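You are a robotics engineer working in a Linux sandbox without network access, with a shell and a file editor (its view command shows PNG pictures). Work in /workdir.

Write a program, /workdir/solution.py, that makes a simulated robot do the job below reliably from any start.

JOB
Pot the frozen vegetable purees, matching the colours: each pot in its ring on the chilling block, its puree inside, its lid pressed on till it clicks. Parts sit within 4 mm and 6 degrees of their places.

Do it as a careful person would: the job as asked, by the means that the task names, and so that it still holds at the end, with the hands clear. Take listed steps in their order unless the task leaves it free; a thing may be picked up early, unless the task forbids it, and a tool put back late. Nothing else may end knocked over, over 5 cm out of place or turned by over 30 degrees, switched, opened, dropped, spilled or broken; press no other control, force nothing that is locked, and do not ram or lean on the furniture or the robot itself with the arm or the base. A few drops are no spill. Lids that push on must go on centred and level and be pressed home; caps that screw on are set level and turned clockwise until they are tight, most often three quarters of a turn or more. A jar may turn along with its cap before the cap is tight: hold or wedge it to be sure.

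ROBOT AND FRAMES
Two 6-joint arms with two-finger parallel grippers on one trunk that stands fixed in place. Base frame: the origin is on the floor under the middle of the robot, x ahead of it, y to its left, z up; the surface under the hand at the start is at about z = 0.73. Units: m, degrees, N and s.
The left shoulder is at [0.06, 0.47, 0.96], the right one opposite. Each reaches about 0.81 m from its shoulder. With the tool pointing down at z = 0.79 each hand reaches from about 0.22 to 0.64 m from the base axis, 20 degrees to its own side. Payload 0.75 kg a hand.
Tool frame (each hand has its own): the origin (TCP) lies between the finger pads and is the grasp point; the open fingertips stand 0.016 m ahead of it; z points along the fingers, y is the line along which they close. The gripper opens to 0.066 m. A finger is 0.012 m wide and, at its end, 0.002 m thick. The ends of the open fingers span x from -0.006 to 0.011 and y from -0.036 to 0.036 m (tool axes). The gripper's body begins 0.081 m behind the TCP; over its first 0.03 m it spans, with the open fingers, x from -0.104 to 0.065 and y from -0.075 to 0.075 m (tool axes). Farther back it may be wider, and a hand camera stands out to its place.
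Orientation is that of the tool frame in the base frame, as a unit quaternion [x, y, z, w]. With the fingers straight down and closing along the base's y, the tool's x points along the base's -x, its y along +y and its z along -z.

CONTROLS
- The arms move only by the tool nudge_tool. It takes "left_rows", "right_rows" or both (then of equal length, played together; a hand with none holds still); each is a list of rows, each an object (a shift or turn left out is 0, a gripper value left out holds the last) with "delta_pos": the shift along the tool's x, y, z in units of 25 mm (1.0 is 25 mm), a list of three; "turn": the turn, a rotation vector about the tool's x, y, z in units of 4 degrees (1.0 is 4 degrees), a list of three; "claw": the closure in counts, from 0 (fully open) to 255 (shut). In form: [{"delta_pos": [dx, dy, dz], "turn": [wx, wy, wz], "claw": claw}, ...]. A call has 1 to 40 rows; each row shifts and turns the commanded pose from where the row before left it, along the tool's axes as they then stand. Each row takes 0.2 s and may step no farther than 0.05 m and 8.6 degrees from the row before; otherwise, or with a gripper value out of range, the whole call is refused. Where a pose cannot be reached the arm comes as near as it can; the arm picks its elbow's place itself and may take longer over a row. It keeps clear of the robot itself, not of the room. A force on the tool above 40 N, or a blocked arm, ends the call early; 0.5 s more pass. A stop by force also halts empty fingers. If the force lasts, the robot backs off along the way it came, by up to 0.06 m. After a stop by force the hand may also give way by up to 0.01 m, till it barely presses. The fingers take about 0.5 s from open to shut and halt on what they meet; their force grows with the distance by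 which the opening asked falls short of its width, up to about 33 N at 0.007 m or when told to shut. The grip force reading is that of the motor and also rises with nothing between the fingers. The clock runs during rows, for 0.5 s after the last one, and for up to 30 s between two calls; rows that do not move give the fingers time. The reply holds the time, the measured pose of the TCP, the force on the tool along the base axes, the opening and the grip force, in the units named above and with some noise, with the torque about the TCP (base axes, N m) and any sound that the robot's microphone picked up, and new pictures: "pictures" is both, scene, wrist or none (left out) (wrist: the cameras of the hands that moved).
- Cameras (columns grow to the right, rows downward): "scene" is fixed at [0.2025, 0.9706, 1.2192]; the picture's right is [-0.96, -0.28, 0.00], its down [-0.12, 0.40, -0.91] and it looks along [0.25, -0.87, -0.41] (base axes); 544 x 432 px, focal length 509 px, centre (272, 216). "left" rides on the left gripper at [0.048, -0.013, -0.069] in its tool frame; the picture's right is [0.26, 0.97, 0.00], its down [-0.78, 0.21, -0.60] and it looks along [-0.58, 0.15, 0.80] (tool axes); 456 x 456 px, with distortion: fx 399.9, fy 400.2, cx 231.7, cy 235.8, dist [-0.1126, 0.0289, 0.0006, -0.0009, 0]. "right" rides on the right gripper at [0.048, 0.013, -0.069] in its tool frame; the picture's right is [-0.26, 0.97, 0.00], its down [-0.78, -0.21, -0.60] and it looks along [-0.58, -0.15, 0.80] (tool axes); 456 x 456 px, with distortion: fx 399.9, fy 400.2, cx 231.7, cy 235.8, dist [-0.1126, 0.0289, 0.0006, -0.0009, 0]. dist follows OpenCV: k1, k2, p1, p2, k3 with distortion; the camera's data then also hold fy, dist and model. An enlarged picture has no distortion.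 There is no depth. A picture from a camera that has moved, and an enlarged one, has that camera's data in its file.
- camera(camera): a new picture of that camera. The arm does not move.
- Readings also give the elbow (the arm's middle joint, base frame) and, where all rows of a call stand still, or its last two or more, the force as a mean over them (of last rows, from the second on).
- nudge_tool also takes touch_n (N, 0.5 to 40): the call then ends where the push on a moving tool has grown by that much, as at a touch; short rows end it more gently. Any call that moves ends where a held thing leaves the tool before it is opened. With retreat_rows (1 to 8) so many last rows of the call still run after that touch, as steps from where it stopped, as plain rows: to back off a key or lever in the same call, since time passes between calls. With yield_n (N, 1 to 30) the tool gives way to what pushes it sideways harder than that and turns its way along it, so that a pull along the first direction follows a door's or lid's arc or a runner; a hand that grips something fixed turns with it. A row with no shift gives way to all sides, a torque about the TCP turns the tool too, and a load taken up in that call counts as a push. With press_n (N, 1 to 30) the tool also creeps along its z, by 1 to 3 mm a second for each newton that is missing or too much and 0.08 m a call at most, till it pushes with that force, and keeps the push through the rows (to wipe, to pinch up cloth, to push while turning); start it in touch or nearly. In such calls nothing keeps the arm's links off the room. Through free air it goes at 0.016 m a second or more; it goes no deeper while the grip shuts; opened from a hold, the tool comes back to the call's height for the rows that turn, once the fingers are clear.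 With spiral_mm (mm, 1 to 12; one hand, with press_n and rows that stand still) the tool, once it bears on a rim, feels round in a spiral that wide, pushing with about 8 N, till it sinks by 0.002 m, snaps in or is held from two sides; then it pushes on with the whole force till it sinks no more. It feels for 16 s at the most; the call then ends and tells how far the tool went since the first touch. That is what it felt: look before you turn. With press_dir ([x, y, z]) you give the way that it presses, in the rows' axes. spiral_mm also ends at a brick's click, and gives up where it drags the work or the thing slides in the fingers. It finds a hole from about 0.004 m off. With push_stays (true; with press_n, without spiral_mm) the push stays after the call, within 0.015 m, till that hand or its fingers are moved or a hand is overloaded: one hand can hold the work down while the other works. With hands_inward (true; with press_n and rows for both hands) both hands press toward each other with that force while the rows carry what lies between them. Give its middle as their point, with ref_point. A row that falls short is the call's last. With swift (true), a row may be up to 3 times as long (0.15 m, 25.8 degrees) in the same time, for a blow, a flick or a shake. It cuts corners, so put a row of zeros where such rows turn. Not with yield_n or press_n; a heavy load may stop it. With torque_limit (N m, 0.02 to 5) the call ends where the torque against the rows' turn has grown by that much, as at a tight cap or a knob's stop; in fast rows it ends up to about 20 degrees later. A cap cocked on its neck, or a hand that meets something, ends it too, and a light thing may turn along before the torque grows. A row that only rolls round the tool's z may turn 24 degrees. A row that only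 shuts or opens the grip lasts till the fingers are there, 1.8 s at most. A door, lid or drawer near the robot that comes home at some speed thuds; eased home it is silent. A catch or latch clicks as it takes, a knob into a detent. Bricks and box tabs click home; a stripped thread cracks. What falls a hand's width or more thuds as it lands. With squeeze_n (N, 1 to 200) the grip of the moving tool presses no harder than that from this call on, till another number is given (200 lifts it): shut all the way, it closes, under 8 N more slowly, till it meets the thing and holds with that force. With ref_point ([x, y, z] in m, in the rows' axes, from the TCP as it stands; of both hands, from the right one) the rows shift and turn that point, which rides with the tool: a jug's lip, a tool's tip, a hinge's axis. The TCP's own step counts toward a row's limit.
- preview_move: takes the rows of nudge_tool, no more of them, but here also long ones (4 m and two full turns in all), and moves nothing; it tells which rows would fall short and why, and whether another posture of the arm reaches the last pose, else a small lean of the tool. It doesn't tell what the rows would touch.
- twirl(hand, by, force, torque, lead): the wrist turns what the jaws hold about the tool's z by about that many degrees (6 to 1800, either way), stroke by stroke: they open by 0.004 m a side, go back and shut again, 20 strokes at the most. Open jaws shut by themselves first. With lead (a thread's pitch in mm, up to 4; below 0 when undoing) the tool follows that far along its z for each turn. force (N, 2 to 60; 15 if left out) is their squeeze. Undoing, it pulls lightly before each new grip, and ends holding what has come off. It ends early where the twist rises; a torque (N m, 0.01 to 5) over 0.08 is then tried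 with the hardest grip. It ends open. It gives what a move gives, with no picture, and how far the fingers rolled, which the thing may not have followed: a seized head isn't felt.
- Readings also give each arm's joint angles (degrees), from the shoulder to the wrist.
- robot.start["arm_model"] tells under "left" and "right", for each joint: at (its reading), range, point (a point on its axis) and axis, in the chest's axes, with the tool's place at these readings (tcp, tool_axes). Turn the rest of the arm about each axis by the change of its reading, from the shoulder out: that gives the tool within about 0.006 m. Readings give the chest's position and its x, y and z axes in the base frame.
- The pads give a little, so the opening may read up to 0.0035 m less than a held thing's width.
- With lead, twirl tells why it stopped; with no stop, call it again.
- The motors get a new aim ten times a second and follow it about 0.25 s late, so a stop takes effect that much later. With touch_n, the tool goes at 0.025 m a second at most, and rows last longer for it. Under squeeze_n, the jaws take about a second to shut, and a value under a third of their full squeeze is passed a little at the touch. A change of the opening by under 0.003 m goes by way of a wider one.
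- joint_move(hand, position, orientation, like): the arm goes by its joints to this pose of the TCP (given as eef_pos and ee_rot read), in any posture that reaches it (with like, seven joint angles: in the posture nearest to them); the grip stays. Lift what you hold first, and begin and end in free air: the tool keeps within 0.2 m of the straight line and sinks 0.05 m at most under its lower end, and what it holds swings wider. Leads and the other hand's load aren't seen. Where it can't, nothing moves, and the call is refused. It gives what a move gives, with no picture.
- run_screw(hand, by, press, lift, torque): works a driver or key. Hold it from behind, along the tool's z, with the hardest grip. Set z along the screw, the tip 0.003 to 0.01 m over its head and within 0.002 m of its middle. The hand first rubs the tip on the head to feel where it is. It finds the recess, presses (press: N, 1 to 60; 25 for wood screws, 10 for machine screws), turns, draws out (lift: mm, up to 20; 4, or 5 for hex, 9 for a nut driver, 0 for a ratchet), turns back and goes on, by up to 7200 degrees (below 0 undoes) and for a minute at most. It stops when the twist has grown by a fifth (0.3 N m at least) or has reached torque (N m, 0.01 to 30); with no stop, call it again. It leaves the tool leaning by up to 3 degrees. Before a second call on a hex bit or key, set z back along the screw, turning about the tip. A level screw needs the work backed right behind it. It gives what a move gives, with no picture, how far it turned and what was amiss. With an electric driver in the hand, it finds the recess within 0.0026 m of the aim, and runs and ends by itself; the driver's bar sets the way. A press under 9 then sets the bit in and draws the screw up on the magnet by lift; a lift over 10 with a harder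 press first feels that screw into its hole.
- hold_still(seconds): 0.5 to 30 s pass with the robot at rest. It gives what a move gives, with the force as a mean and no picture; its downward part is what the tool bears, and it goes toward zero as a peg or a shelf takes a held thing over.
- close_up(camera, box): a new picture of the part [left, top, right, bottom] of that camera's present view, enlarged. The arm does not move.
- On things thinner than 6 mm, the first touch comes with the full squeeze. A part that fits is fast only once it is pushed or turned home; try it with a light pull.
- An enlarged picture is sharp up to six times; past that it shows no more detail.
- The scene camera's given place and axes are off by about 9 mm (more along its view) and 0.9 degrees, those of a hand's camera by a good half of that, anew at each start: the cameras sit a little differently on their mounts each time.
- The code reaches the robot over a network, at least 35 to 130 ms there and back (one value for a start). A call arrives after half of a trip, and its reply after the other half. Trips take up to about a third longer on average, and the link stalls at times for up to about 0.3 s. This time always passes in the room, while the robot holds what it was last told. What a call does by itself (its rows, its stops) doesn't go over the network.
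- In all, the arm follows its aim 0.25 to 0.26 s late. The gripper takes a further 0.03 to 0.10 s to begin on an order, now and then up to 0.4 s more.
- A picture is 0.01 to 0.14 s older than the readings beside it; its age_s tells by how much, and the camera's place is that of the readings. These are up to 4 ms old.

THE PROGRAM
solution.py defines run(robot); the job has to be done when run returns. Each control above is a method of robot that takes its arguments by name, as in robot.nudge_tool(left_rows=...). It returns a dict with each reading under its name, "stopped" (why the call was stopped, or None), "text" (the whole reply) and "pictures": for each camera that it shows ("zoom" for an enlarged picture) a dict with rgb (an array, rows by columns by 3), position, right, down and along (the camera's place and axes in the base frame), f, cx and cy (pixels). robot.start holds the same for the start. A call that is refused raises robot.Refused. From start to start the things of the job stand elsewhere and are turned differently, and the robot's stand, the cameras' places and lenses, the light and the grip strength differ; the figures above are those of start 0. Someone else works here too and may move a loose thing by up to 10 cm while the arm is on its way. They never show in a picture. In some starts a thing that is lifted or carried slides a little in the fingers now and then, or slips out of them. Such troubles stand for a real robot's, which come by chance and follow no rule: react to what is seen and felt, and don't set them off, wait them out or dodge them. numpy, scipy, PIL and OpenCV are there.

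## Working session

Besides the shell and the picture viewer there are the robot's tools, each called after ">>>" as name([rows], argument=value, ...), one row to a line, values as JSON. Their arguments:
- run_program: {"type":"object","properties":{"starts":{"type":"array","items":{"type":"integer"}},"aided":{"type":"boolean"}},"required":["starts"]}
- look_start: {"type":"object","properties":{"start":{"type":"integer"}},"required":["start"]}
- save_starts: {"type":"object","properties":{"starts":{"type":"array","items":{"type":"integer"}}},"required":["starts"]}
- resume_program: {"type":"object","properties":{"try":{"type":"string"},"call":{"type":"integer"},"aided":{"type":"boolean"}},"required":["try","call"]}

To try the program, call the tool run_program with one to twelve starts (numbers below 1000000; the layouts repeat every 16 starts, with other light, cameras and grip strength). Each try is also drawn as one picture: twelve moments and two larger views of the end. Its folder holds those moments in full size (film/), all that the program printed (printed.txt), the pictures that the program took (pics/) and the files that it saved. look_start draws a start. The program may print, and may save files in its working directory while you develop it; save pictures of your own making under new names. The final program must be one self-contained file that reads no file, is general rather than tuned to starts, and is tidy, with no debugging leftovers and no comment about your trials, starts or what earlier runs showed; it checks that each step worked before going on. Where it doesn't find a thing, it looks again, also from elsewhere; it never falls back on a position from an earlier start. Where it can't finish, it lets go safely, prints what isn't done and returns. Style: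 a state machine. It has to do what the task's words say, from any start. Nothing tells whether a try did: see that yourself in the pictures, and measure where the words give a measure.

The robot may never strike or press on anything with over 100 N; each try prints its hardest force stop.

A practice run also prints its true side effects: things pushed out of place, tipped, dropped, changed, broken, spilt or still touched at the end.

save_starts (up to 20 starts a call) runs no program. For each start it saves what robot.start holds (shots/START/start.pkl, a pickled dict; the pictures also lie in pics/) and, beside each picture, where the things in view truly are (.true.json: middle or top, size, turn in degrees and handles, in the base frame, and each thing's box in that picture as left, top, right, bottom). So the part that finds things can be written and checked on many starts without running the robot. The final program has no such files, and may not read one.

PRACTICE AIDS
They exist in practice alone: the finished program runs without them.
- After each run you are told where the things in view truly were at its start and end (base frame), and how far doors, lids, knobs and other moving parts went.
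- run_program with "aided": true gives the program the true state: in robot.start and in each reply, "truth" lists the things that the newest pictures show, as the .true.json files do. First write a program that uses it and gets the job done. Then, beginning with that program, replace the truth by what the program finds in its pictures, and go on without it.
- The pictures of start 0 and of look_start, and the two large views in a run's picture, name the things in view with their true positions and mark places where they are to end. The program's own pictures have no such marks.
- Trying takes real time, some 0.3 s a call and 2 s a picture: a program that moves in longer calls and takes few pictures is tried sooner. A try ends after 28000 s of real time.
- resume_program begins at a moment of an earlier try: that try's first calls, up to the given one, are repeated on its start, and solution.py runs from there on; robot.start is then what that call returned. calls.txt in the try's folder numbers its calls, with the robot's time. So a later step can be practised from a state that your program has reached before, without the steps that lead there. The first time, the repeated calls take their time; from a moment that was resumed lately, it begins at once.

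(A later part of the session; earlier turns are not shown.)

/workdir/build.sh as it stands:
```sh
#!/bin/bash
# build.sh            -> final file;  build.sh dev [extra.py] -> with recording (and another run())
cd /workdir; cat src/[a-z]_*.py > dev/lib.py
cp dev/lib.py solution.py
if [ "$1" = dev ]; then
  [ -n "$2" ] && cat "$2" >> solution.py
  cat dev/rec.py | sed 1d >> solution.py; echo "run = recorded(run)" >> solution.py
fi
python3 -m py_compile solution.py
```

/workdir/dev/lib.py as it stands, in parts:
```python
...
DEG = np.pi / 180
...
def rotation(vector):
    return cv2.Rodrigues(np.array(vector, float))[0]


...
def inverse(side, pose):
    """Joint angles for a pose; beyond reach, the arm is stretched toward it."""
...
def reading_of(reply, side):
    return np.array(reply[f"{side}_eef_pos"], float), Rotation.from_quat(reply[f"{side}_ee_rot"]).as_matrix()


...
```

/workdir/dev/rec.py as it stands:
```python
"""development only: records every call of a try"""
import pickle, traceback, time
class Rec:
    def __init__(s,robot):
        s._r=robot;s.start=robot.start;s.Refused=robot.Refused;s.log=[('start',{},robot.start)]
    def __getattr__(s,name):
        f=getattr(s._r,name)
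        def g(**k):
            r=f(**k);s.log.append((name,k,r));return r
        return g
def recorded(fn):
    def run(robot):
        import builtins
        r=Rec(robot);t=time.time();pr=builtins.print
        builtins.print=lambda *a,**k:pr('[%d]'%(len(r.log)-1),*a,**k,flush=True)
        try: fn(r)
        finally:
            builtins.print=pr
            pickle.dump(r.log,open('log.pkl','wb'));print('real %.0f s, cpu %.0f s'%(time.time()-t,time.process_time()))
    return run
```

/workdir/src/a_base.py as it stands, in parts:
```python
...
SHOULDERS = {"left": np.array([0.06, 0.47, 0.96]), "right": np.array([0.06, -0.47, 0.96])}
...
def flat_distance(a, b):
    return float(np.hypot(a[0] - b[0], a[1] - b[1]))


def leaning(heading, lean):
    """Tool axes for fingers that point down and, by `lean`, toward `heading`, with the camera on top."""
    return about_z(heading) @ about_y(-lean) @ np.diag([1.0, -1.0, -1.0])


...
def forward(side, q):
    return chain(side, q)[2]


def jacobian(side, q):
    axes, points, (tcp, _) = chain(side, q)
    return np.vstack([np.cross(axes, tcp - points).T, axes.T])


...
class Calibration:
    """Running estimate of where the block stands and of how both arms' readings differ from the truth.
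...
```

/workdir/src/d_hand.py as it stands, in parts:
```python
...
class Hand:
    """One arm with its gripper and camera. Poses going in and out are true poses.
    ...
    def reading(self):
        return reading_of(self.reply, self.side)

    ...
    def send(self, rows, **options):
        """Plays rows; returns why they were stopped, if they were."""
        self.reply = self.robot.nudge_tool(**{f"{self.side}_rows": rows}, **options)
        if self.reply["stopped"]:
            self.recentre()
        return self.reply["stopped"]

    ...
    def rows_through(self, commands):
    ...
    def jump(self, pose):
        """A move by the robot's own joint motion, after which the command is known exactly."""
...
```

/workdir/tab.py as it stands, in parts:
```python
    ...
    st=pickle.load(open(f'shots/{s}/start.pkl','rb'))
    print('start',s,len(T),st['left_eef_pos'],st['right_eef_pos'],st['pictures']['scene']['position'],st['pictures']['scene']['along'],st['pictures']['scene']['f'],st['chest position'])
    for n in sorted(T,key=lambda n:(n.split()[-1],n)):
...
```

```bash
cd /workdir; cat > dev/dyn.py <<'E'
import pickle,sys
sys.path.insert(0,'/workdir/dev')
from lib import *
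np.set_printoptions(precision=2,suppress=True,linewidth=220)
def trace(path,side):
    log=pickle.load(open(path,'rb'));cmd=None;out=[]
    for i,(m,k,r) in enumerate(log):
        if m=='start': cmd=reading_of(r,side)
        elif m=='joint_move' and k['hand']==side:
            cmd=np.array(k['position']),Rotation.from_quat(k['orientation']).as_matrix()
            out.append((i,[inverse(side,cmd)],inverse(side,reading_of(r,side)),r))
        elif m=='nudge_tool' and side+'_rows' in k:
            qs=[]
            for row in k[side+'_rows']:
                cmd=cmd[0]+cmd[1]@np.array(row.get('delta_pos',[0,0,0]))*.025, cmd[1]@rotation(np.array(row.get('turn',[0,0,0]))*4*DEG)
                qs.append(inverse(side,cmd))
            out.append((i,qs,inverse(side,reading_of(r,side)),r))
    return out
if __name__=='__main__':
    T=trace(sys.argv[1],sys.argv[2]);prev=None
    for i,qs,q,r in T[int(sys.argv[3]):int(sys.argv[4])]:
        if prev is not None:
            print('%3d n=%2d t=%6.1f'%(i,len(qs),r['time']),'dcmd',(qs[-1]-prev[0])/DEG,'dq',(q-prev[1])/DEG,'lag',(q-qs[-1])/DEG)
        prev=qs[-1],q
E
python3 dev/dyn.py runs/006_start0/log.pkl left 7 70
```

```text
 17 n=11 t=  27.3 dcmd [  4.22  48.44 -42.14   1.88 -12.21   3.34] dq [  4.23  47.64 -40.57   2.31 -12.52   2.88] lag [-0.43  0.38  1.46  0.3   0.15 -0.57]
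 18 n= 3 t=  28.5 dcmd [-0.69  0.05 -0.7  -0.01  0.46  0.37] dq [-0.09  0.13 -0.63  0.3   0.09  0.04] lag [ 0.16  0.46  1.52  0.61 -0.22 -0.89]
 19 n= 2 t=  29.5 dcmd [-0.05 -1.63  1.84  0.    0.    0.  ] dq [ 0.04 -0.01  0.76 -0.43  0.03  0.36] lag [ 0.25  2.08  0.44  0.17 -0.19 -0.53]
 20 n= 2 t=  30.6 dcmd [-0.03 -0.15 -1.69 -0.    0.   -0.  ] dq [-0.02 -0.18 -0.89 -0.14  0.25  0.18] lag [ 0.26  2.05  1.23  0.03  0.06 -0.35]
 21 n= 2 t=  31.6 dcmd [ 0.    1.69  0.92 -0.    0.    0.  ] dq [-0.07  0.07  0.19  0.34 -0.15 -0.25] lag [ 0.2   0.43  0.5   0.37 -0.08 -0.6 ]
 22 n= 5 t=  33.2 dcmd [ 0.67  3.87  1.43  4.36 -5.1  -5.72] dq [ 0.08  4.03  1.05  4.4  -4.79 -5.45] lag [-0.39  0.59  0.12  0.41  0.23 -0.33]
 23 n= 2 t=  34.2 dcmd [-0.   -1.67  0.52  0.    0.    0.  ] dq [ 0.02  0.05  0.39 -0.02 -0.03 -0.18] lag [-0.37  2.31 -0.    0.4   0.2  -0.52]
 24 n= 2 t=  35.2 dcmd [-0.67 -0.27  0.14  0.   -0.   -0.  ] dq [ 0.02 -0.35  0.26 -0.09 -0.13  0.21] lag [ 0.31  2.22  0.12  0.3   0.07 -0.31]
 25 n= 4 t=  36.6 dcmd [ 0.98  4.22 -1.31  2.36 -2.09 -2.28] dq [ 0.41  2.63 -0.69  1.65 -1.49 -1.65] lag [-0.26  0.63  0.74 -0.41  0.67  0.32]
 26 n= 2 t=  37.6 dcmd [-0.67 -0.    0.82  0.   -0.   -0.  ] dq [-0.03  0.02  0.25  0.39 -0.6  -0.27] lag [ 0.38  0.66  0.17 -0.02  0.07  0.05]
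 27 n= 2 t=  38.6 dcmd [ 0.   -1.67  0.29  0.    0.   -0.  ] dq [-0.02 -0.01  0.05 -0.32 -0.05  0.23] lag [ 0.35  2.31 -0.07 -0.34  0.02  0.28]
 28 n= 2 t=  39.7 dcmd [ 0.66 -0.09  0.24 -0.    0.    0.  ] dq [ 0.04 -0.04 -0.02  0.26  0.48 -0.07] lag [-0.27  2.36 -0.32 -0.08  0.5   0.2 ]
 29 n= 6 t=  41.5 dcmd [-0.74 -5.98 -2.72 -7.64  7.37  8.86] dq [-0.15 -6.02 -1.89 -8.08  7.45  8.89] lag [ 0.32  2.32  0.52 -0.52  0.58  0.23]
 30 n=13 t=  44.7 dcmd [ 25.65  17.44 -29.61  -6.86  11.94   9.28] dq [ 25.12  15.9  -29.42  -6.45  11.66   9.28] lag [-0.22  0.78  0.7  -0.11  0.3   0.23]
 31 n= 3 t=  45.9 dcmd [-0.73 -2.95  3.45 -0.   -1.49 -0.94] dq [-0.19 -1.38  3.05  0.15 -1.85 -1.36] lag [ 0.33  2.35  0.3   0.05 -0.06 -0.19]
 32 n= 2 t=  46.9 dcmd [ 0.59 -0.05  0.   -0.    0.    0.  ] dq [ 0.    0.03 -0.15 -0.06  0.38  0.12] lag [-0.26  2.44  0.16 -0.01  0.32 -0.08]
 33 n= 2 t=  48.0 dcmd [ 0.03  1.7  -0.75  0.   -0.   -0.  ] dq [ 0.06 -0.1   0.2  -0.28 -0.08  0.31] lag [-0.24  0.64  1.1  -0.29  0.25  0.24]
 34 n= 2 t=  49.1 dcmd [ 0.06  0.11 -0.35  0.   -0.   -0.  ] dq [-0.01  0.1  -0.31  0.16 -0.37 -0.14] lag [-0.3   0.63  1.14 -0.13 -0.12  0.09]
 35 n= 5 t=  50.7 dcmd [-0.68  3.19  2.5   2.44 -4.09 -1.99] dq [-0.11  2.87  2.29  2.89 -4.27 -2.51] lag [ 0.27  0.31  0.93  0.31 -0.3  -0.42]
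 36 n= 2 t=  51.7 dcmd [-0.05  0.25 -0.6  -0.    0.    0.  ] dq [-0.1   0.53 -0.33 -0.07  0.59  0.04] lag [ 0.22  0.58  1.2   0.24  0.28 -0.38]
 37 n= 2 t=  52.7 dcmd [ 0.68 -2.06 -0.3  -0.3   0.24  0.  ] dq [ 0.02 -0.47 -0.1   0.04 -0.04 -0.33] lag [-0.44  2.17  1.4   0.59 -0.   -0.71]
 38 n= 2 t=  53.7 dcmd [-0.    1.95 -0.38  0.   -0.   -0.  ] dq [ 0.02  0.31 -0.47 -0.82  0.04  0.56] lag [-0.42  0.52  1.31 -0.23  0.04 -0.16]
 39 n= 4 t=  55.1 dcmd [-0.    1.53  1.71  0.97 -2.74 -1.53] dq [ 0.    1.76  0.22  0.82 -2.31 -1.03] lag [-0.42  0.75 -0.18 -0.37  0.47  0.34]
 40 n= 2 t=  56.1 dcmd [ 0.07 -1.53  0.72 -0.    0.    0.  ] dq [ 0.17  0.08  0.06 -0.23  0.19 -0.01] lag [-0.31  2.36 -0.84 -0.6   0.66  0.33]
 41 n= 2 t=  57.2 dcmd [-0.64 -0.13  0.5  -0.    0.    0.  ] dq [-0.01 -0.02  0.84  0.18 -0.15 -0.11] lag [ 0.31  2.47 -0.5  -0.43  0.51  0.22]
 42 n= 2 t=  58.2 dcmd [-0.11 -0.16 -2.03  0.   -0.   -0.  ] dq [-0.07 -0.14 -0.71  0.14 -0.44 -0.06] lag [ 0.35  2.5   0.82 -0.29  0.07  0.16]
 43 n= 6 t=  60.0 dcmd [-0.1  -5.04 -1.5  -3.37  6.62  3.25] dq [-0.18 -4.96 -1.33 -3.01  6.56  2.6 ] lag [ 0.27  2.59  0.99  0.07  0.01 -0.48]
 44 n=11 t=  62.8 dcmd [-18.79 -28.02  52.54  20.18 -20.09 -23.03] dq [-18.64 -28.93  51.49  19.05 -19.77 -21.34] lag [ 0.42  1.68 -0.06 -1.06  0.33  1.21]
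 45 n= 3 t=  64.0 dcmd [-0.12  1.85 -2.3  -0.    0.78  0.  ] dq [-0.3   0.63 -1.21  0.98  0.57 -1.15] lag [ 0.23  0.46  1.04 -0.08  0.13  0.06]
 46 n= 2 t=  65.0 dcmd [ 0.6   0.18  0.    0.    0.   -0.  ] dq [ 0.02  0.15 -0.1   0.04  0.13 -0.1 ] lag [-0.34  0.43  0.94 -0.04  0.25 -0.05]
 47 n= 2 t=  66.1 dcmd [-0.    0.05  1.04 -0.    0.    0.  ] dq [ 0.07  0.04  0.38  0.62 -0.51 -0.29] lag [-0.27  0.43  0.28  0.58 -0.26 -0.33]
 48 n= 2 t=  67.1 dcmd [-0.54 -1.34 -0.81 -0.   -0.    0.  ] dq [ 0.   -0.04  0.05 -0.57  0.27 -0.17] lag [ 0.27  1.73  1.13  0.01  0.01 -0.51]
 49 n= 5 t=  68.7 dcmd [  0.69   6.05   1.94  12.02  -4.97 -12.8 ] dq [  0.08   4.66   0.94  12.6   -4.73 -12.92] lag [-0.34  0.33  0.13  0.6   0.24 -0.62]
 50 n= 2 t=  69.7 dcmd [-0.7   0.09  0.33  0.    0.   -0.  ] dq [-0.21  0.19  0.23  0.02 -0.02  0.06] lag [ 0.14  0.43  0.03  0.62  0.23 -0.56]
 51 n= 2 t=  70.7 dcmd [ 0.61 -1.4   0.11  0.    0.    0.  ] dq [ 0.14 -0.01  0.18 -0.7  -0.31  0.67] lag [-0.33  1.82  0.09 -0.08 -0.09  0.11]
 52 n= 2 t=  71.7 dcmd [ 0.12 -0.13  0.    0.   -0.   -0.  ] dq [ 0.03 -0.02  0.01 -0.61  0.21  0.16] lag [-0.42  1.93  0.11 -0.68  0.12  0.27]
 53 n= 4 t=  73.2 dcmd [ 0.2   4.44 -1.3   6.54 -1.84 -6.59] dq [ 0.31  3.1  -0.73  5.71 -1.73 -5.42] lag [-0.3   0.6   0.68 -1.51  0.23  1.43]
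 54 n= 2 t=  74.2 dcmd [ 0.   -1.52  0.86  0.   -0.   -0.  ] dq [ 0.02 -0.04  0.    0.56 -0.15 -0.55] lag [-0.28  2.07 -0.18 -0.95  0.09  0.88]
 55 n= 2 t=  75.2 dcmd [ 0.   -0.14  0.37  0.   -0.    0.  ] dq [ 0.1  -0.23  0.51  0.73 -0.22 -0.33] lag [-0.18  1.98 -0.04 -0.22 -0.13  0.55]
 56 n= 2 t=  76.2 dcmd [-0.4   1.44 -0.    0.    0.    0.  ] dq [-0.05  0.07  0.02  0.59  0.22 -0.66] lag [ 0.17  0.61 -0.03  0.37  0.09 -0.11]
 57 n= 7 t=  78.2 dcmd [ -0.17  -8.7   -2.53 -19.73   6.55  21.11] dq [  0.    -7.33  -1.75 -21.02   6.68  21.83] lag [ 0.34  1.98  0.75 -0.93  0.23  0.6 ]
 58 n=10 t=  80.9 dcmd [ 10.61  41.09 -74.57  -9.09  37.92   3.95] dq [  9.86  40.79 -75.93  -8.05  38.63   3.29] lag [-0.4   1.68 -0.61  0.11  0.93 -0.06]
 59 n= 3 t=  82.1 dcmd [ 0.   -2.78  2.84 -0.71 -0.9   0.  ] dq [ 0.11 -1.84  3.55 -1.15 -1.85  0.42] lag [-0.29  2.61  0.11 -0.33 -0.02  0.36]
 60 n= 2 t=  83.2 dcmd [ 0.   -0.26  0.13  0.   -0.    0.  ] dq [ 0.01  0.03 -0.18 -0.18  0.51  0.12] lag [-0.28  2.9  -0.2  -0.51  0.49  0.48]
 61 n= 2 t=  84.2 dcmd [ 0.    0.    0.05  0.   -0.    0.  ] dq [ 0.02 -0.12 -0.1   0.02 -0.07  0.03] lag [-0.26  2.78 -0.35 -0.5   0.42  0.51]
 62 n= 5 t=  85.8 dcmd [-0.73  3.05  3.81  3.41 -4.89 -4.48] dq [-0.35  1.53  3.5   3.46 -4.7  -4.56] lag [ 0.12  1.26 -0.66 -0.45  0.61  0.43]
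 63 n= 2 t=  86.8 dcmd [ 0.73  0.42  0.46 -1.18 -0.63  1.49] dq [ 0.22  0.4   0.32 -1.14 -0.49  0.95] lag [-0.39  1.24 -0.8  -0.4   0.76 -0.11]
 64 n= 2 t=  87.8 dcmd [ 0.   0.1 -0.   0.  -0.   0. ] dq [ 0.01  0.    0.05  0.01 -0.05 -0.02] lag [-0.38  1.15 -0.75 -0.39  0.71 -0.13]
 65 n= 2 t=  88.8 dcmd [-0.    0.06  0.    0.   -0.   -0.  ] dq [ 0.03  0.05 -0.   -0.1  -0.12  0.03] lag [-0.35  1.13 -0.75 -0.49  0.58 -0.1 ]
 66 n= 4 t=  90.2 dcmd [ 0.06  1.82  0.19  0.57 -1.84 -1.3 ] dq [ 0.11  1.97  0.14  0.58 -1.86 -0.57] lag [-0.31  1.28 -0.81 -0.48  0.56  0.63]
 67 n= 2 t=  91.2 dcmd [-0.   -1.9   0.19  0.   -0.   -0.  ] dq [-0.02 -0.2   0.42  0.36  0.18 -0.42] lag [-0.33  2.97 -0.59 -0.12  0.74  0.21]
 68 n= 2 t=  92.3 dcmd [-0.54  1.74 -0.63  0.   -0.   -0.  ] dq [-0.01  0.11 -0.28 -0.49 -0.49  0.22] lag [ 0.2   1.34 -0.24 -0.61  0.24  0.43]
 69 n= 2 t=  93.3 dcmd [ 0.56 -1.98  0.75 -0.    0.    0.  ] dq [ 0.04 -0.29  0.14  0.13  0.26  0.08] lag [-0.32  3.03 -0.85 -0.48  0.5   0.52]
 70 n= 6 t=  95.3 dcmd [-0.62 -3.08 -5.83 -2.48  7.16  4.9 ] dq [-0.16 -3.78 -3.57 -1.73  6.41  3.56] lag [ 0.14  2.34  1.41  0.28 -0.25 -0.82]
 71 n= 8 t=  97.5 dcmd [  6.78 -27.28  54.68  16.15 -15.84 -29.69] dq [  6.11 -27.51  52.91  15.19 -15.09 -28.35] lag [-0.53  2.1  -0.36 -0.69  0.5   0.52]
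 72 n= 3 t=  98.7 dcmd [ 0.    1.04 -3.53 -1.17  1.62  2.16] dq [ 0.11  0.02 -2.28 -0.83  1.13  1.38] lag [-0.42  1.09  0.89 -0.35  0.   -0.26]
 73 n= 2 t=  99.8 dcmd [-0.63  0.22  1.53 -0.    0.    0.  ] dq [-0.02  0.04  0.69  0.09  0.05  0.05] lag [ 0.18  0.91  0.05 -0.25  0.06 -0.22]
 74 n= 2 t= 100.8 dcmd [-0.07  0.2  -1.27 -0.    0.    0.  ] dq [-0.14  0.   -0.18  0.18  0.02  0.03] lag [ 0.11  0.71  1.14 -0.08  0.08 -0.19]
 75 n= 2 t= 101.8 dcmd [ 0.68  0.21 -0.23 -0.    0.    0.  ] dq [ 0.05  0.12 -0.65 -0.19  0.35  0.27] lag [-0.52  0.63  0.72 -0.27  0.42  0.08]
 76 n= 5 t= 103.4 dcmd [ 0.    3.86  2.91  5.02 -4.71 -7.01] dq [-0.01  3.93  2.22  5.49 -4.97 -7.37] lag [-0.53  0.69  0.03  0.2   0.16 -0.28]
 77 n= 2 t= 104.4 dcmd [-0.69 -1.58  0.38  0.   -0.   -0.  ] dq [-0.02 -0.04  0.26 -0.55 -0.01  0.24] lag [ 0.14  2.23 -0.09 -0.35  0.15 -0.04]
 78 n= 2 t= 105.4 dcmd [ 0.73 -0.13 -0.   -0.    0.    0.  ] dq [ 0.25 -0.07  0.1  -0.26  0.1   0.23] lag [-0.34  2.29  0.   -0.6   0.25  0.19]
```

```bash
cd /workdir; cat > dev/dyn2.py <<'E'
from dyn import *
T=trace('/workdir/runs/006_start0/log.pkl','left');prev=None
for i,qs,q,r in T[7:45]:
    j=np.array(r['left_joint angles']);j=np.array([-j[0],j[1],j[3],-j[4],j[5],-j[6]])
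    print(i,'q',q/DEG,'read-q',j-q/DEG,'j3',r['left_joint angles'][2],'lag',j-qs[-1]/DEG,r['left_force'])
print(T[10][3]['text'])
print(repr(T[10][3]['left_ee_rot']),repr(T[10][3]['left_eef_pos']))
E
cd dev; python3 dyn2.py
```

```text
15 q [-41.03 -12.16 121.64  22.85  42.24 138.88] read-q [ 0.03  0.06 -0.04 -0.05 -0.04  0.12] j3 0.0 lag [-0.41  1.24 -0.16 -0.18  0.42  0.02] [2.9, -4.5, 0.4]
17 q [-36.8   35.48  81.08  25.16  29.72 141.76] read-q [ 0.    0.02  0.02  0.04 -0.22 -0.06] j3 0.0 lag [-0.43  0.4   1.48  0.34 -0.07 -0.62] [-5.4, 4.7, 1.6]
18 q [-36.9   35.61  80.44  25.46  29.81 141.8 ] read-q [-0.    0.09 -0.24 -0.16  0.09  0.3 ] j3 0.0 lag [ 0.16  0.55  1.28  0.45 -0.13 -0.59] [-5.2, 4.4, 0.6]
19 q [-36.86  35.6   81.2   25.02  29.84 142.16] read-q [-0.04  0.1   0.    0.18 -0.14 -0.06] j3 0.0 lag [ 0.21  2.18  0.44  0.35 -0.33 -0.59] [5.8, -4.1, -1.4]
20 q [-36.87  35.42  80.31  24.88  30.09 142.34] read-q [-0.03  0.08 -0.21  0.12  0.11 -0.04] j3 0.0 lag [ 0.24  2.13  1.03  0.15  0.17 -0.39] [-0.4, 0.4, -3.5]
21 q [-36.94  35.48  80.49  25.22  29.95 142.09] read-q [ 0.04  0.12 -0.19 -0.12  0.05  0.21] j3 0.0 lag [ 0.24  0.54  0.31  0.25 -0.03 -0.39] [1.8, -0.5, 1.3]
22 q [-36.86  39.51  81.54  29.62  25.16 136.64] read-q [-0.04  0.09 -0.14  0.08  0.04 -0.04] j3 0.0 lag [-0.43  0.67 -0.02  0.49  0.27 -0.37] [1.0, 0.3, 2.4]
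23 q [-36.85  39.57  81.93  29.6   25.14 136.45] read-q [ 0.05  0.13 -0.13  0.1  -0.04  0.05] j3 0.0 lag [-0.33  2.44 -0.14  0.49  0.17 -0.47] [6.0, -5.8, -2.1]
24 q [-36.83  39.22  82.19  29.51  25.01 136.66] read-q [-0.07  0.08  0.01  0.29 -0.11 -0.26] j3 0.0 lag [ 0.24  2.31  0.12  0.59 -0.03 -0.57] [4.2, -4.8, -2.2]
25 q [-36.42  41.84  81.51  31.16  23.51 135.02] read-q [ 0.02  0.06 -0.11  0.14 -0.11 -0.12] j3 0.0 lag [-0.25  0.69  0.63 -0.27  0.55  0.21] [-5.0, 4.0, 2.4]
26 q [-36.45  41.87  81.76  31.55  22.92 134.75] read-q [-0.05  0.13 -0.16 -0.05  0.08  0.05] j3 0.0 lag [ 0.33  0.79  0.01 -0.07  0.15  0.11] [1.4, -0.4, 1.6]
27 q [-36.47  41.85  81.81  31.23  22.87 134.97] read-q [-0.03  0.05 -0.01  0.17 -0.07 -0.07] j3 0.0 lag [ 0.33  2.36 -0.08 -0.17 -0.05  0.21] [3.7, -2.1, -4.7]
28 q [-36.44  41.81  81.79  31.5   23.35 134.9 ] read-q [-0.06  0.09  0.01  0.4  -0.05 -0.3 ] j3 0.0 lag [-0.34  2.45 -0.31  0.33  0.45 -0.09] [4.6, -4.3, -3.4]
29 q [-36.59  35.78  79.91  23.41  30.8  143.79] read-q [-0.01  0.12 -0.11  0.09  0.    0.01] j3 0.0 lag [ 0.31  2.43  0.41 -0.43  0.58  0.24] [-0.2, -0.5, -3.8]
30 q [-11.47  51.68  50.49  16.97  42.46 153.07] read-q [-0.03  0.12 -0.19  0.03 -0.06  0.03] j3 0.0 lag [-0.25  0.9   0.52 -0.07  0.24  0.26] [-9.4, 1.9, 1.5]
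31 q [-11.66  50.3   53.54  17.12  40.61 151.71] read-q [ 0.06  0.1  -0.14 -0.02 -0.01  0.19] j3 0.0 lag [ 0.38  2.45  0.17  0.03 -0.07  0.  ] [10.1, -2.6, -1.5]
32 q [-11.66  50.33  53.39  17.06  40.99 151.82] read-q [ 0.06  0.07  0.01 -0.06 -0.19  0.08] j3 0.0 lag [-0.21  2.5   0.17 -0.07  0.13  0.  ] [7.0, -1.5, -1.2]
33 q [-11.6   50.24  53.59  16.78  40.91 152.13] read-q [-0.    0.16 -0.09  0.12 -0.01 -0.13] j3 0.0 lag [-0.24  0.8   1.01 -0.17  0.23  0.1 ] [-10.6, 2.2, 0.5]
34 q [-11.61  50.34  53.28  16.94  40.55 151.99] read-q [ 0.01  0.06 -0.08 -0.04 -0.05  0.01] j3 0.0 lag [-0.29  0.69  1.06 -0.17 -0.17  0.1 ] [-3.4, 0.6, 1.2]
35 q [-11.72  53.22  55.57  19.83  36.27 149.48] read-q [ 0.02  0.08 -0.07 -0.03  0.03  0.12] j3 0.0 lag [ 0.29  0.39  0.86  0.28 -0.28 -0.31] [-0.8, 0.3, 1.7]
36 q [-11.82  53.74  55.24  19.76  36.86 149.53] read-q [ 0.02  0.06 -0.04 -0.06 -0.06  0.07] j3 0.0 lag [ 0.24  0.64  1.16  0.18  0.22 -0.31] [-10.5, 2.9, 1.0]
37 q [-11.8   53.27  55.14  19.8   36.82 149.19] read-q [ 0.    0.03 -0.04 -0.1  -0.12  0.11] j3 0.0 lag [-0.44  2.2   1.36  0.48 -0.12 -0.61] [4.6, -1.4, -3.1]
38 q [-11.78  53.58  54.67  18.99  36.86 149.75] read-q [-0.02  0.12 -0.07  0.11 -0.06 -0.05] j3 0.0 lag [-0.44  0.65  1.24 -0.12 -0.02 -0.21] [-11.3, 2.3, 1.4]
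39 q [-11.78  55.34  54.89  19.81  34.55 148.72] read-q [-0.02  0.06 -0.09  0.09  0.05  0.08] j3 0.0 lag [-0.44  0.82 -0.27 -0.28  0.51  0.42] [2.0, 0.0, 2.7]
40 q [-11.61  55.42  54.96  19.58  34.74 148.71] read-q [ 0.01  0.08  0.04  0.12 -0.14 -0.11] j3 0.0 lag [-0.31  2.44 -0.8  -0.48  0.51  0.22] [8.3, -2.1, -1.4]
41 q [-11.62  55.4   55.8   19.76  34.59 148.6 ] read-q [ 0.02  0.1  -0.1   0.14  0.01  0.  ] j3 0.0 lag [ 0.33  2.58 -0.59 -0.28  0.51  0.22] [9.1, -0.9, -1.7]
42 q [-11.69  55.26  55.09  19.89  34.16 148.54] read-q [-0.01  0.14 -0.19  0.11  0.04 -0.04] j3 0.0 lag [ 0.34  2.64  0.63 -0.18  0.11  0.12] [0.9, 0.0, -2.8]
43 q [-11.87  50.31  53.76  16.88  40.72 151.14] read-q [-0.03  0.09 -0.06  0.12 -0.02 -0.04] j3 0.0 lag [ 0.24  2.68  0.93  0.19 -0.01 -0.52] [0.2, 0.2, -3.2]
44 q [-30.51  21.38 105.25  35.93  20.95 129.8 ] read-q [ 0.01  0.12 -0.05  0.47 -0.05 -0.4 ] j3 0.0 lag [ 0.43  1.8  -0.11 -0.59  0.29  0.81] [5.9, -1.8, -2.1]
45 q [-30.81  22.01 104.05  36.91  21.52 128.65] read-q [ 0.01 -0.01 -0.05  0.09 -0.12  0.05] j3 0.0 lag [0.25 0.45 0.99 0.01 0.   0.11] [-4.4, 2.8, 0.5]
46 q [-30.79  22.16 103.95  36.95  21.65 128.55] read-q [-0.01  0.04 -0.05  0.05 -0.05 -0.05] j3 0.0 lag [-0.35  0.48  0.89  0.01  0.2  -0.09] [-4.7, 3.7, 1.6]
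47 q [-30.72  22.2  104.33  37.57  21.13 128.26] read-q [ 0.02  0.1  -0.13 -0.07 -0.03  0.14] j3 0.0 lag [-0.25  0.53  0.15  0.51 -0.3  -0.19] [0.8, -0.9, 1.7]
48 q [-30.72  22.16 104.37  37.    21.41 128.09] read-q [ 0.02  0.14 -0.17 -0.3   0.09  0.41] j3 0.0 lag [ 0.29  1.87  0.96 -0.29  0.1  -0.09] [-0.5, 0.8, -3.1]
49 q [-30.64  26.81 105.31  49.61  16.67 115.17] read-q [ 0.04  0.09 -0.01  0.09 -0.07 -0.07] j3 0.0 lag [-0.3   0.42  0.12  0.69  0.17 -0.69] [0.3, -1.0, 2.2]
50 q [-30.85  27.01 105.54  49.63  16.65 115.23] read-q [ 0.05  0.09 -0.14 -0.33 -0.05  0.47] j3 0.0 lag [ 0.19  0.53 -0.11  0.29  0.17 -0.09] [2.0, -0.7, 2.0]
51 q [-30.71  26.99 105.71  48.93  16.34 115.9 ] read-q [-0.09  0.11 -0.11  0.27  0.16 -0.3 ] j3 0.0 lag [-0.42  1.93 -0.02  0.19  0.07 -0.19] [4.2, -2.9, -1.1]
52 q [-30.67  26.97 105.73  48.32  16.55 116.06] read-q [-0.03  0.13 -0.13  0.08  0.05 -0.06] j3 0.0 lag [-0.44  2.06 -0.02 -0.61  0.17  0.21] [3.0, -2.6, -4.2]
53 q [-30.36  30.07 104.99  54.03  14.83 110.64] read-q [-0.04  0.13  0.01  0.77 -0.03 -0.74] j3 0.0 lag [-0.34  0.73  0.68 -0.75  0.21  0.7 ] [-4.6, 2.8, 2.4]
time: 29.5
left_eef_pos: [0.5695, 0.1406, 0.8752]
left_ee_rot: [0.936, -0.141, 0.318, 0.045]
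left_force: [5.8, -4.1, -1.4]
left_wrist_torque: [0.06, 0.03, 0.07]
left_opening: 0.0659
left_grasp_force: 0.0
left_joint angles: [36.9, 35.7, 0.0, 81.2, -25.2, 29.7, -142.1]
left_elbow: [0.239, 0.3361, 1.169]
right_eef_pos: [0.4564, -0.4344, 0.9904]
right_ee_rot: [0.951, -0.125, 0.279, 0.04]
right_force: [1.9, 1.9, -0.6]
right_wrist_torque: [0.01, 0.06, -0.05]
right_opening: 0.0659
right_grasp_force: 0.0
right_joint angles: [12.5, -7.7, 0.0, 118.5, -22.5, 41.8, -139.3]
right_elbow: [0.079, -0.466, 1.2649]
left joints allow a turn about the tool's z of: [30.0, -310.0]
chest position: [0.0, 0.0001, 0.9599]
chest axes: [[1.0, 0.0, 0.0], [0.0, 1.0, 0.0], [0.0, 0.0, 1.0]]
[0.936, -0.141, 0.318, 0.045] [0.5695, 0.1406, 0.8752]
```

```bash
cd /workdir; cat > dev/dyn3.py <<'E'
from dyn import *
for side in ('left','right'):
  T=trace('/workdir/runs/006_start0/log.pkl',side)
  L=[];TAU=[];Q=[]
  for i,qs,q,r in T[1:]:
    j=np.array(r[side+'_joint angles']);s=1 if side=='left' else -1
    j=np.array([-s*j[0],j[1]-.1,j[3]+.08,-s*j[4],j[5],-s*j[6]])
    j=(j+q/DEG)/2
    w=np.r_[r[side+'_force'],r[side+'_wrist_torque']]
    L.append(j-qs[-1]/DEG);TAU.append(jacobian(side,q).T@w);Q.append(q)
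  L=np.array(L);TAU=np.array(TAU);Q=np.array(Q)
  rho=np.array([flat_distance(forward(side,q)[0],SHOULDERS[side]) for q in Q])
  print('tau range',TAU.min(0),TAU.max(0))
  X=np.c_[TAU,np.ones(len(L)),rho]
  for k in range(6):
    c=np.linalg.lstsq(X,L[:,k],rcond=None)[0];print(side,k,c,'sd %.2f -> %.2f'%(L[:,k].std(),(L[:,k]-X@c).std()))
  print(np.corrcoef(L.T))
  import matplotlib;matplotlib.use('Agg');import matplotlib.pyplot as plt
  f,a=plt.subplots(2,3,figsize=(14,8))
  for k in range(6): a.flat[k].scatter(L[:,k],TAU[:,k],c=rho);a.flat[k].set_title(str(k))
  plt.savefig('/workdir/v/dyn_%s.png'%side,dpi=70)
E
cd dev; python3 dyn3.py
```

```text
tau range [-1.91 -2.03 -2.55 -0.4  -2.79 -0.14] [0.99 2.26 2.89 0.29 2.37 0.12]
left 0 [ 0.33  0.07  0.12  0.68 -0.28 -0.14 -0.06  0.02] sd 0.31 -> 0.27
left 1 [ 0.14  0.55 -0.27 -1.19 -0.34  0.09 -0.66  3.24] sd 0.80 -> 0.24
left 2 [ 0.05 -0.08  0.74  1.29 -0.58 -0.7   1.25 -1.56] sd 0.58 -> 0.41
left 3 [-0.07  0.04 -0.29 -0.52  0.39  1.79 -0.21  0.1 ] sd 0.35 -> 0.33
left 4 [ 0.02  0.03 -0.27 -1.2   0.28  1.2  -0.52  1.13] sd 0.27 -> 0.24
left 5 [ 0.05 -0.04  0.18  0.41 -0.28  1.07  0.06 -0.06] sd 0.37 -> 0.36
[[ 1.    0.09  0.12 -0.03 -0.33 -0.04]
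 [ 0.09  1.   -0.29 -0.2   0.17  0.12]
 [ 0.12 -0.29  1.    0.31 -0.53 -0.45]
 [-0.03 -0.2   0.31  1.   -0.39 -0.82]
 [-0.33  0.17 -0.53 -0.39  1.    0.4 ]
 [-0.04  0.12 -0.45 -0.82  0.4   1.  ]]Traceback (most recent call last):
  File "/workdir/dev/dyn3.py", line 18, in <module>
    import matplotlib;matplotlib.use('Agg');import matplotlib.pyplot as plt
    ^^^^^^^^^^^^^^^^^
ModuleNotFoundError: No module named 'matplotlib'
```

```bash
cd /workdir; cat > dev/x_dyn.py <<'E'

np.set_printoptions(precision=2,suppress=True,linewidth=200)
def run(robot):
    cal=Calibration();h=Hand(robot,'left',cal)
    def at(d,az,z,dl=20,lean=34):
        a=az*DEG*h.outward
        return SHOULDERS[h.side]*[1,1,0]+[d*np.cos(a),d*np.sin(a),z],leaning(a+dl*DEG*h.outward,lean*DEG)
    h.jump(at(.58,-30,.86,20,20))
    q=inverse('left',h.command)
    def go(tag,dq,n=1,rest=1):
        nonlocal q
        rows=h.rows_through([q+np.array(dq)*DEG*(k+1)/n for k in range(n)])+[{} for _ in range(rest)]
        q=q+np.array(dq)*DEG
        h.send(rows)
        j=np.array(h.reply['left_joint angles']);j=np.array([-j[0],j[1],j[3],-j[4],j[5],-j[6]])
        print(tag,'read',j,'lag',(h.joints-q)/DEG,'tcp',(h.reading[0]-h.command[0])*1000,h.reply['left_force'])
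    for k in range(4): go('still',[0]*6)
    for j,step,n in ((0,.12,12),(1,.3,12),(2,.25,12),(4,.15,10),(3,.2,8)):
        for s in (1,-1):
            for k in range(n): go('j%d %+d'%(j,s),np.eye(6)[j]*step*s)
E
./build.sh dev dev/x_dyn.py
```

```text
(no output)
```

>>> run_program(starts=[0])

```text
start 0: the program ran to its end; ended at 117 s after 113 calls; force stops 0; side effects: none; picture: runs/007_start0/film.png
truly, at the start (base frame, m): chilling block middle [0.53, 0.0, 0.74], turned -90.0 degrees; orange freezer pot middle [0.632, 0.284, 0.761], turned 42.0 degrees; frozen carrot puree middle [0.4, 0.077, 0.745], turned 176.0 degrees; green freezer pot middle [0.754, 0.276, 0.752], turned 87.0 degrees; frozen pea puree middle [0.595, -0.341, 0.754], turned 99.0 degrees; red freezer pot middle [0.599, 0.197, 0.761], turned -46.0 degrees; frozen tomato puree middle [0.418, 0.227, 0.754], turned 103.0 degrees; yellow freezer pot middle [0.565, 0.383, 0.761], turned -5.0 degrees; frozen pumpkin puree middle [0.493, 0.484, 0.745], turned -127.0 degrees; white freezer pot middle [0.682, 0.457, 0.757], turned -99.0 degrees; frozen potato puree middle [0.503, -0.422, 0.754], turned 104.0 degrees; purple freezer pot middle [0.374, 0.324, 0.757], turned 33.0 degrees; frozen beetroot puree middle [0.323, 0.006, 0.745], turned -178.0 degrees; orange pot lid middle [0.669, -0.468, 0.742], turned 18.0 degrees; green pot lid middle [0.398, -0.15, 0.743], turned 175.0 degrees; red pot lid middle [0.537, -0.179, 0.747], turned -24.0 degrees
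truly, at the end (base frame, m): chilling block middle [0.53, 0.0, 0.74], turned -90.0 degrees; orange freezer pot middle [0.632, 0.284, 0.761], turned 42.0 degrees; frozen carrot puree middle [0.4, 0.077, 0.745], turned 176.0 degrees; green freezer pot middle [0.754, 0.276, 0.752], turned 87.0 degrees; frozen pea puree middle [0.595, -0.341, 0.754], turned 99.0 degrees; red freezer pot middle [0.599, 0.197, 0.761], turned -46.0 degrees; frozen tomato puree middle [0.418, 0.227, 0.754], turned 103.0 degrees; yellow freezer pot middle [0.565, 0.383, 0.761], turned -5.0 degrees; frozen pumpkin puree middle [0.493, 0.484, 0.745], turned -127.0 degrees; white freezer pot middle [0.682, 0.457, 0.757], turned -99.0 degrees; frozen potato puree middle [0.503, -0.422, 0.754], turned 104.0 degrees; purple freezer pot middle [0.374, 0.324, 0.757], turned 33.0 degrees; frozen beetroot puree middle [0.323, 0.006, 0.745], turned -178.0 degrees; orange pot lid middle [0.669, -0.468, 0.742], turned 18.0 degrees; green pot lid middle [0.398, -0.15, 0.743], turned 175.0 degrees; red pot lid middle [0.537, -0.179, 0.747], turned -24.0 degrees
.5] lag [0.02 1.54 0.2  0.   0.09 0.02] tcp [ -3.51   2.49 -16.84] [0.6, -1.2, -1.0]
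[97] j4 -1 read [-32.6  40.7  72.    9.5  51.1 152.5] lag [ 0.06  1.43  0.47 -0.29  0.07  0.08] tcp [ -4.69   2.8  -17.3 ] [0.3, -1.1, -0.8]
[98] j3 +1 read [-32.6  40.7  72.    9.5  51.1 152.5] lag [ 0.06  1.44  0.42 -0.48  0.11 -0.04] tcp [ -4.91   2.37 -17.29] [0.5, -0.4, -1.0]
[99] j3 +1 read [-32.6  40.7  72.    9.7  51.3 152.6] lag [-0.01  1.48  0.31 -0.34  0.37 -0.02] tcp [ -5.23   2.34 -17.17] [-0.1, 1.2, -0.9]
[100] j3 +1 read [-32.6  40.7  71.9  10.3  50.7 152.7] lag [ 0.03  1.43  0.4  -0.13 -0.3   0.09] tcp [ -3.34   1.91 -16.56] [4.5, -3.0, -0.3]
[101] j3 +1 read [-32.6  40.7  71.9  10.3  51.3 152.6] lag [ 0.05  1.46  0.33 -0.29  0.3   0.15] tcp [ -4.76   2.88 -17.06] [-1.7, 0.5, -1.8]
[102] j3 +1 read [-32.6  40.7  71.9  10.3  51.3 152.6] lag [ 0.06  1.47  0.29 -0.5   0.33  0.17] tcp [ -4.98   2.45 -17.05] [0.3, -0.4, 0.2]
[103] j3 +1 read [-32.6  40.7  71.9  11.2  51.3 152.4] lag [ 0.03  1.45  0.3   0.15  0.34 -0.17] tcp [ -4.09   3.62 -16.65] [-0.3, -0.1, -0.5]
[104] j3 +1 read [-32.6  40.7  71.9  11.1  51.2 152.4] lag [ 0.01  1.39  0.41  0.02  0.19 -0.13] tcp [ -4.41   3.09 -16.64] [-0.8, 0.7, -0.5]
[105] j3 +1 read [-32.6  40.7  71.9  11.1  50.9 152.6] lag [ 0.03  1.47  0.22 -0.19  0.03  0.01] tcp [ -3.53   2.06 -16.24] [3.5, -1.6, -0.1]
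[106] j3 -1 read [-32.6  40.7  71.9  11.1  50.9 152.6] lag [ 0.04  1.43  0.28 -0.01 -0.    0.14] tcp [ -3.31   2.59 -16.14] [0.4, -0.7, 0.6]
[107] j3 -1 read [-32.6  40.7  71.9  10.8  50.9 152.6] lag [ 0.02  1.47  0.21 -0.11  0.02  0.16] tcp [ -3.39   2.02 -16.15] [2.2, -0.8, 0.2]
[108] j3 -1 read [-32.6  40.7  71.9  10.8  50.9 152.6] lag [0.01 1.45 0.24 0.1  0.   0.15] tcp [ -3.18   2.45 -16.05] [2.5, -1.4, -0.1]
[109] j3 -1 read [-32.6  40.7  71.9  10.6  50.9 152.6] lag [ 0.03  1.44  0.27 -0.01 -0.03  0.21] tcp [ -3.26   2.38 -16.06] [0.5, 0.7, -1.0]
[110] j3 -1 read [-32.6  40.7  71.9  10.3  50.9 152.7] lag [ 0.04  1.41  0.29 -0.11 -0.02  0.13] tcp [ -3.44   2.31 -15.96] [2.2, -0.6, -0.4]
[111] j3 -1 read [-32.6  40.7  71.9  10.3  50.9 152.6] lag [ 0.03  1.39  0.31  0.09 -0.02  0.12] tcp [ -3.23   2.74 -15.77] [0.3, -0.1, -0.1]
[112] j3 -1 read [-32.6  40.7  71.9  10.1  50.9 152.7] lag [0.   1.4  0.3  0.1  0.02 0.2 ] tcp [ -3.41   2.57 -15.89] [-0.4, 0.0, -0.8]
[113] j3 -1 read [-32.6  40.6  71.9   9.8  50.9 152.7] lag [ 0.    1.35  0.41  0.11 -0.14  0.05] tcp [ -3.39   2.5  -15.8 ] [-0.1, -0.4, 0.2]
real 60 s, cpu 1 s
```

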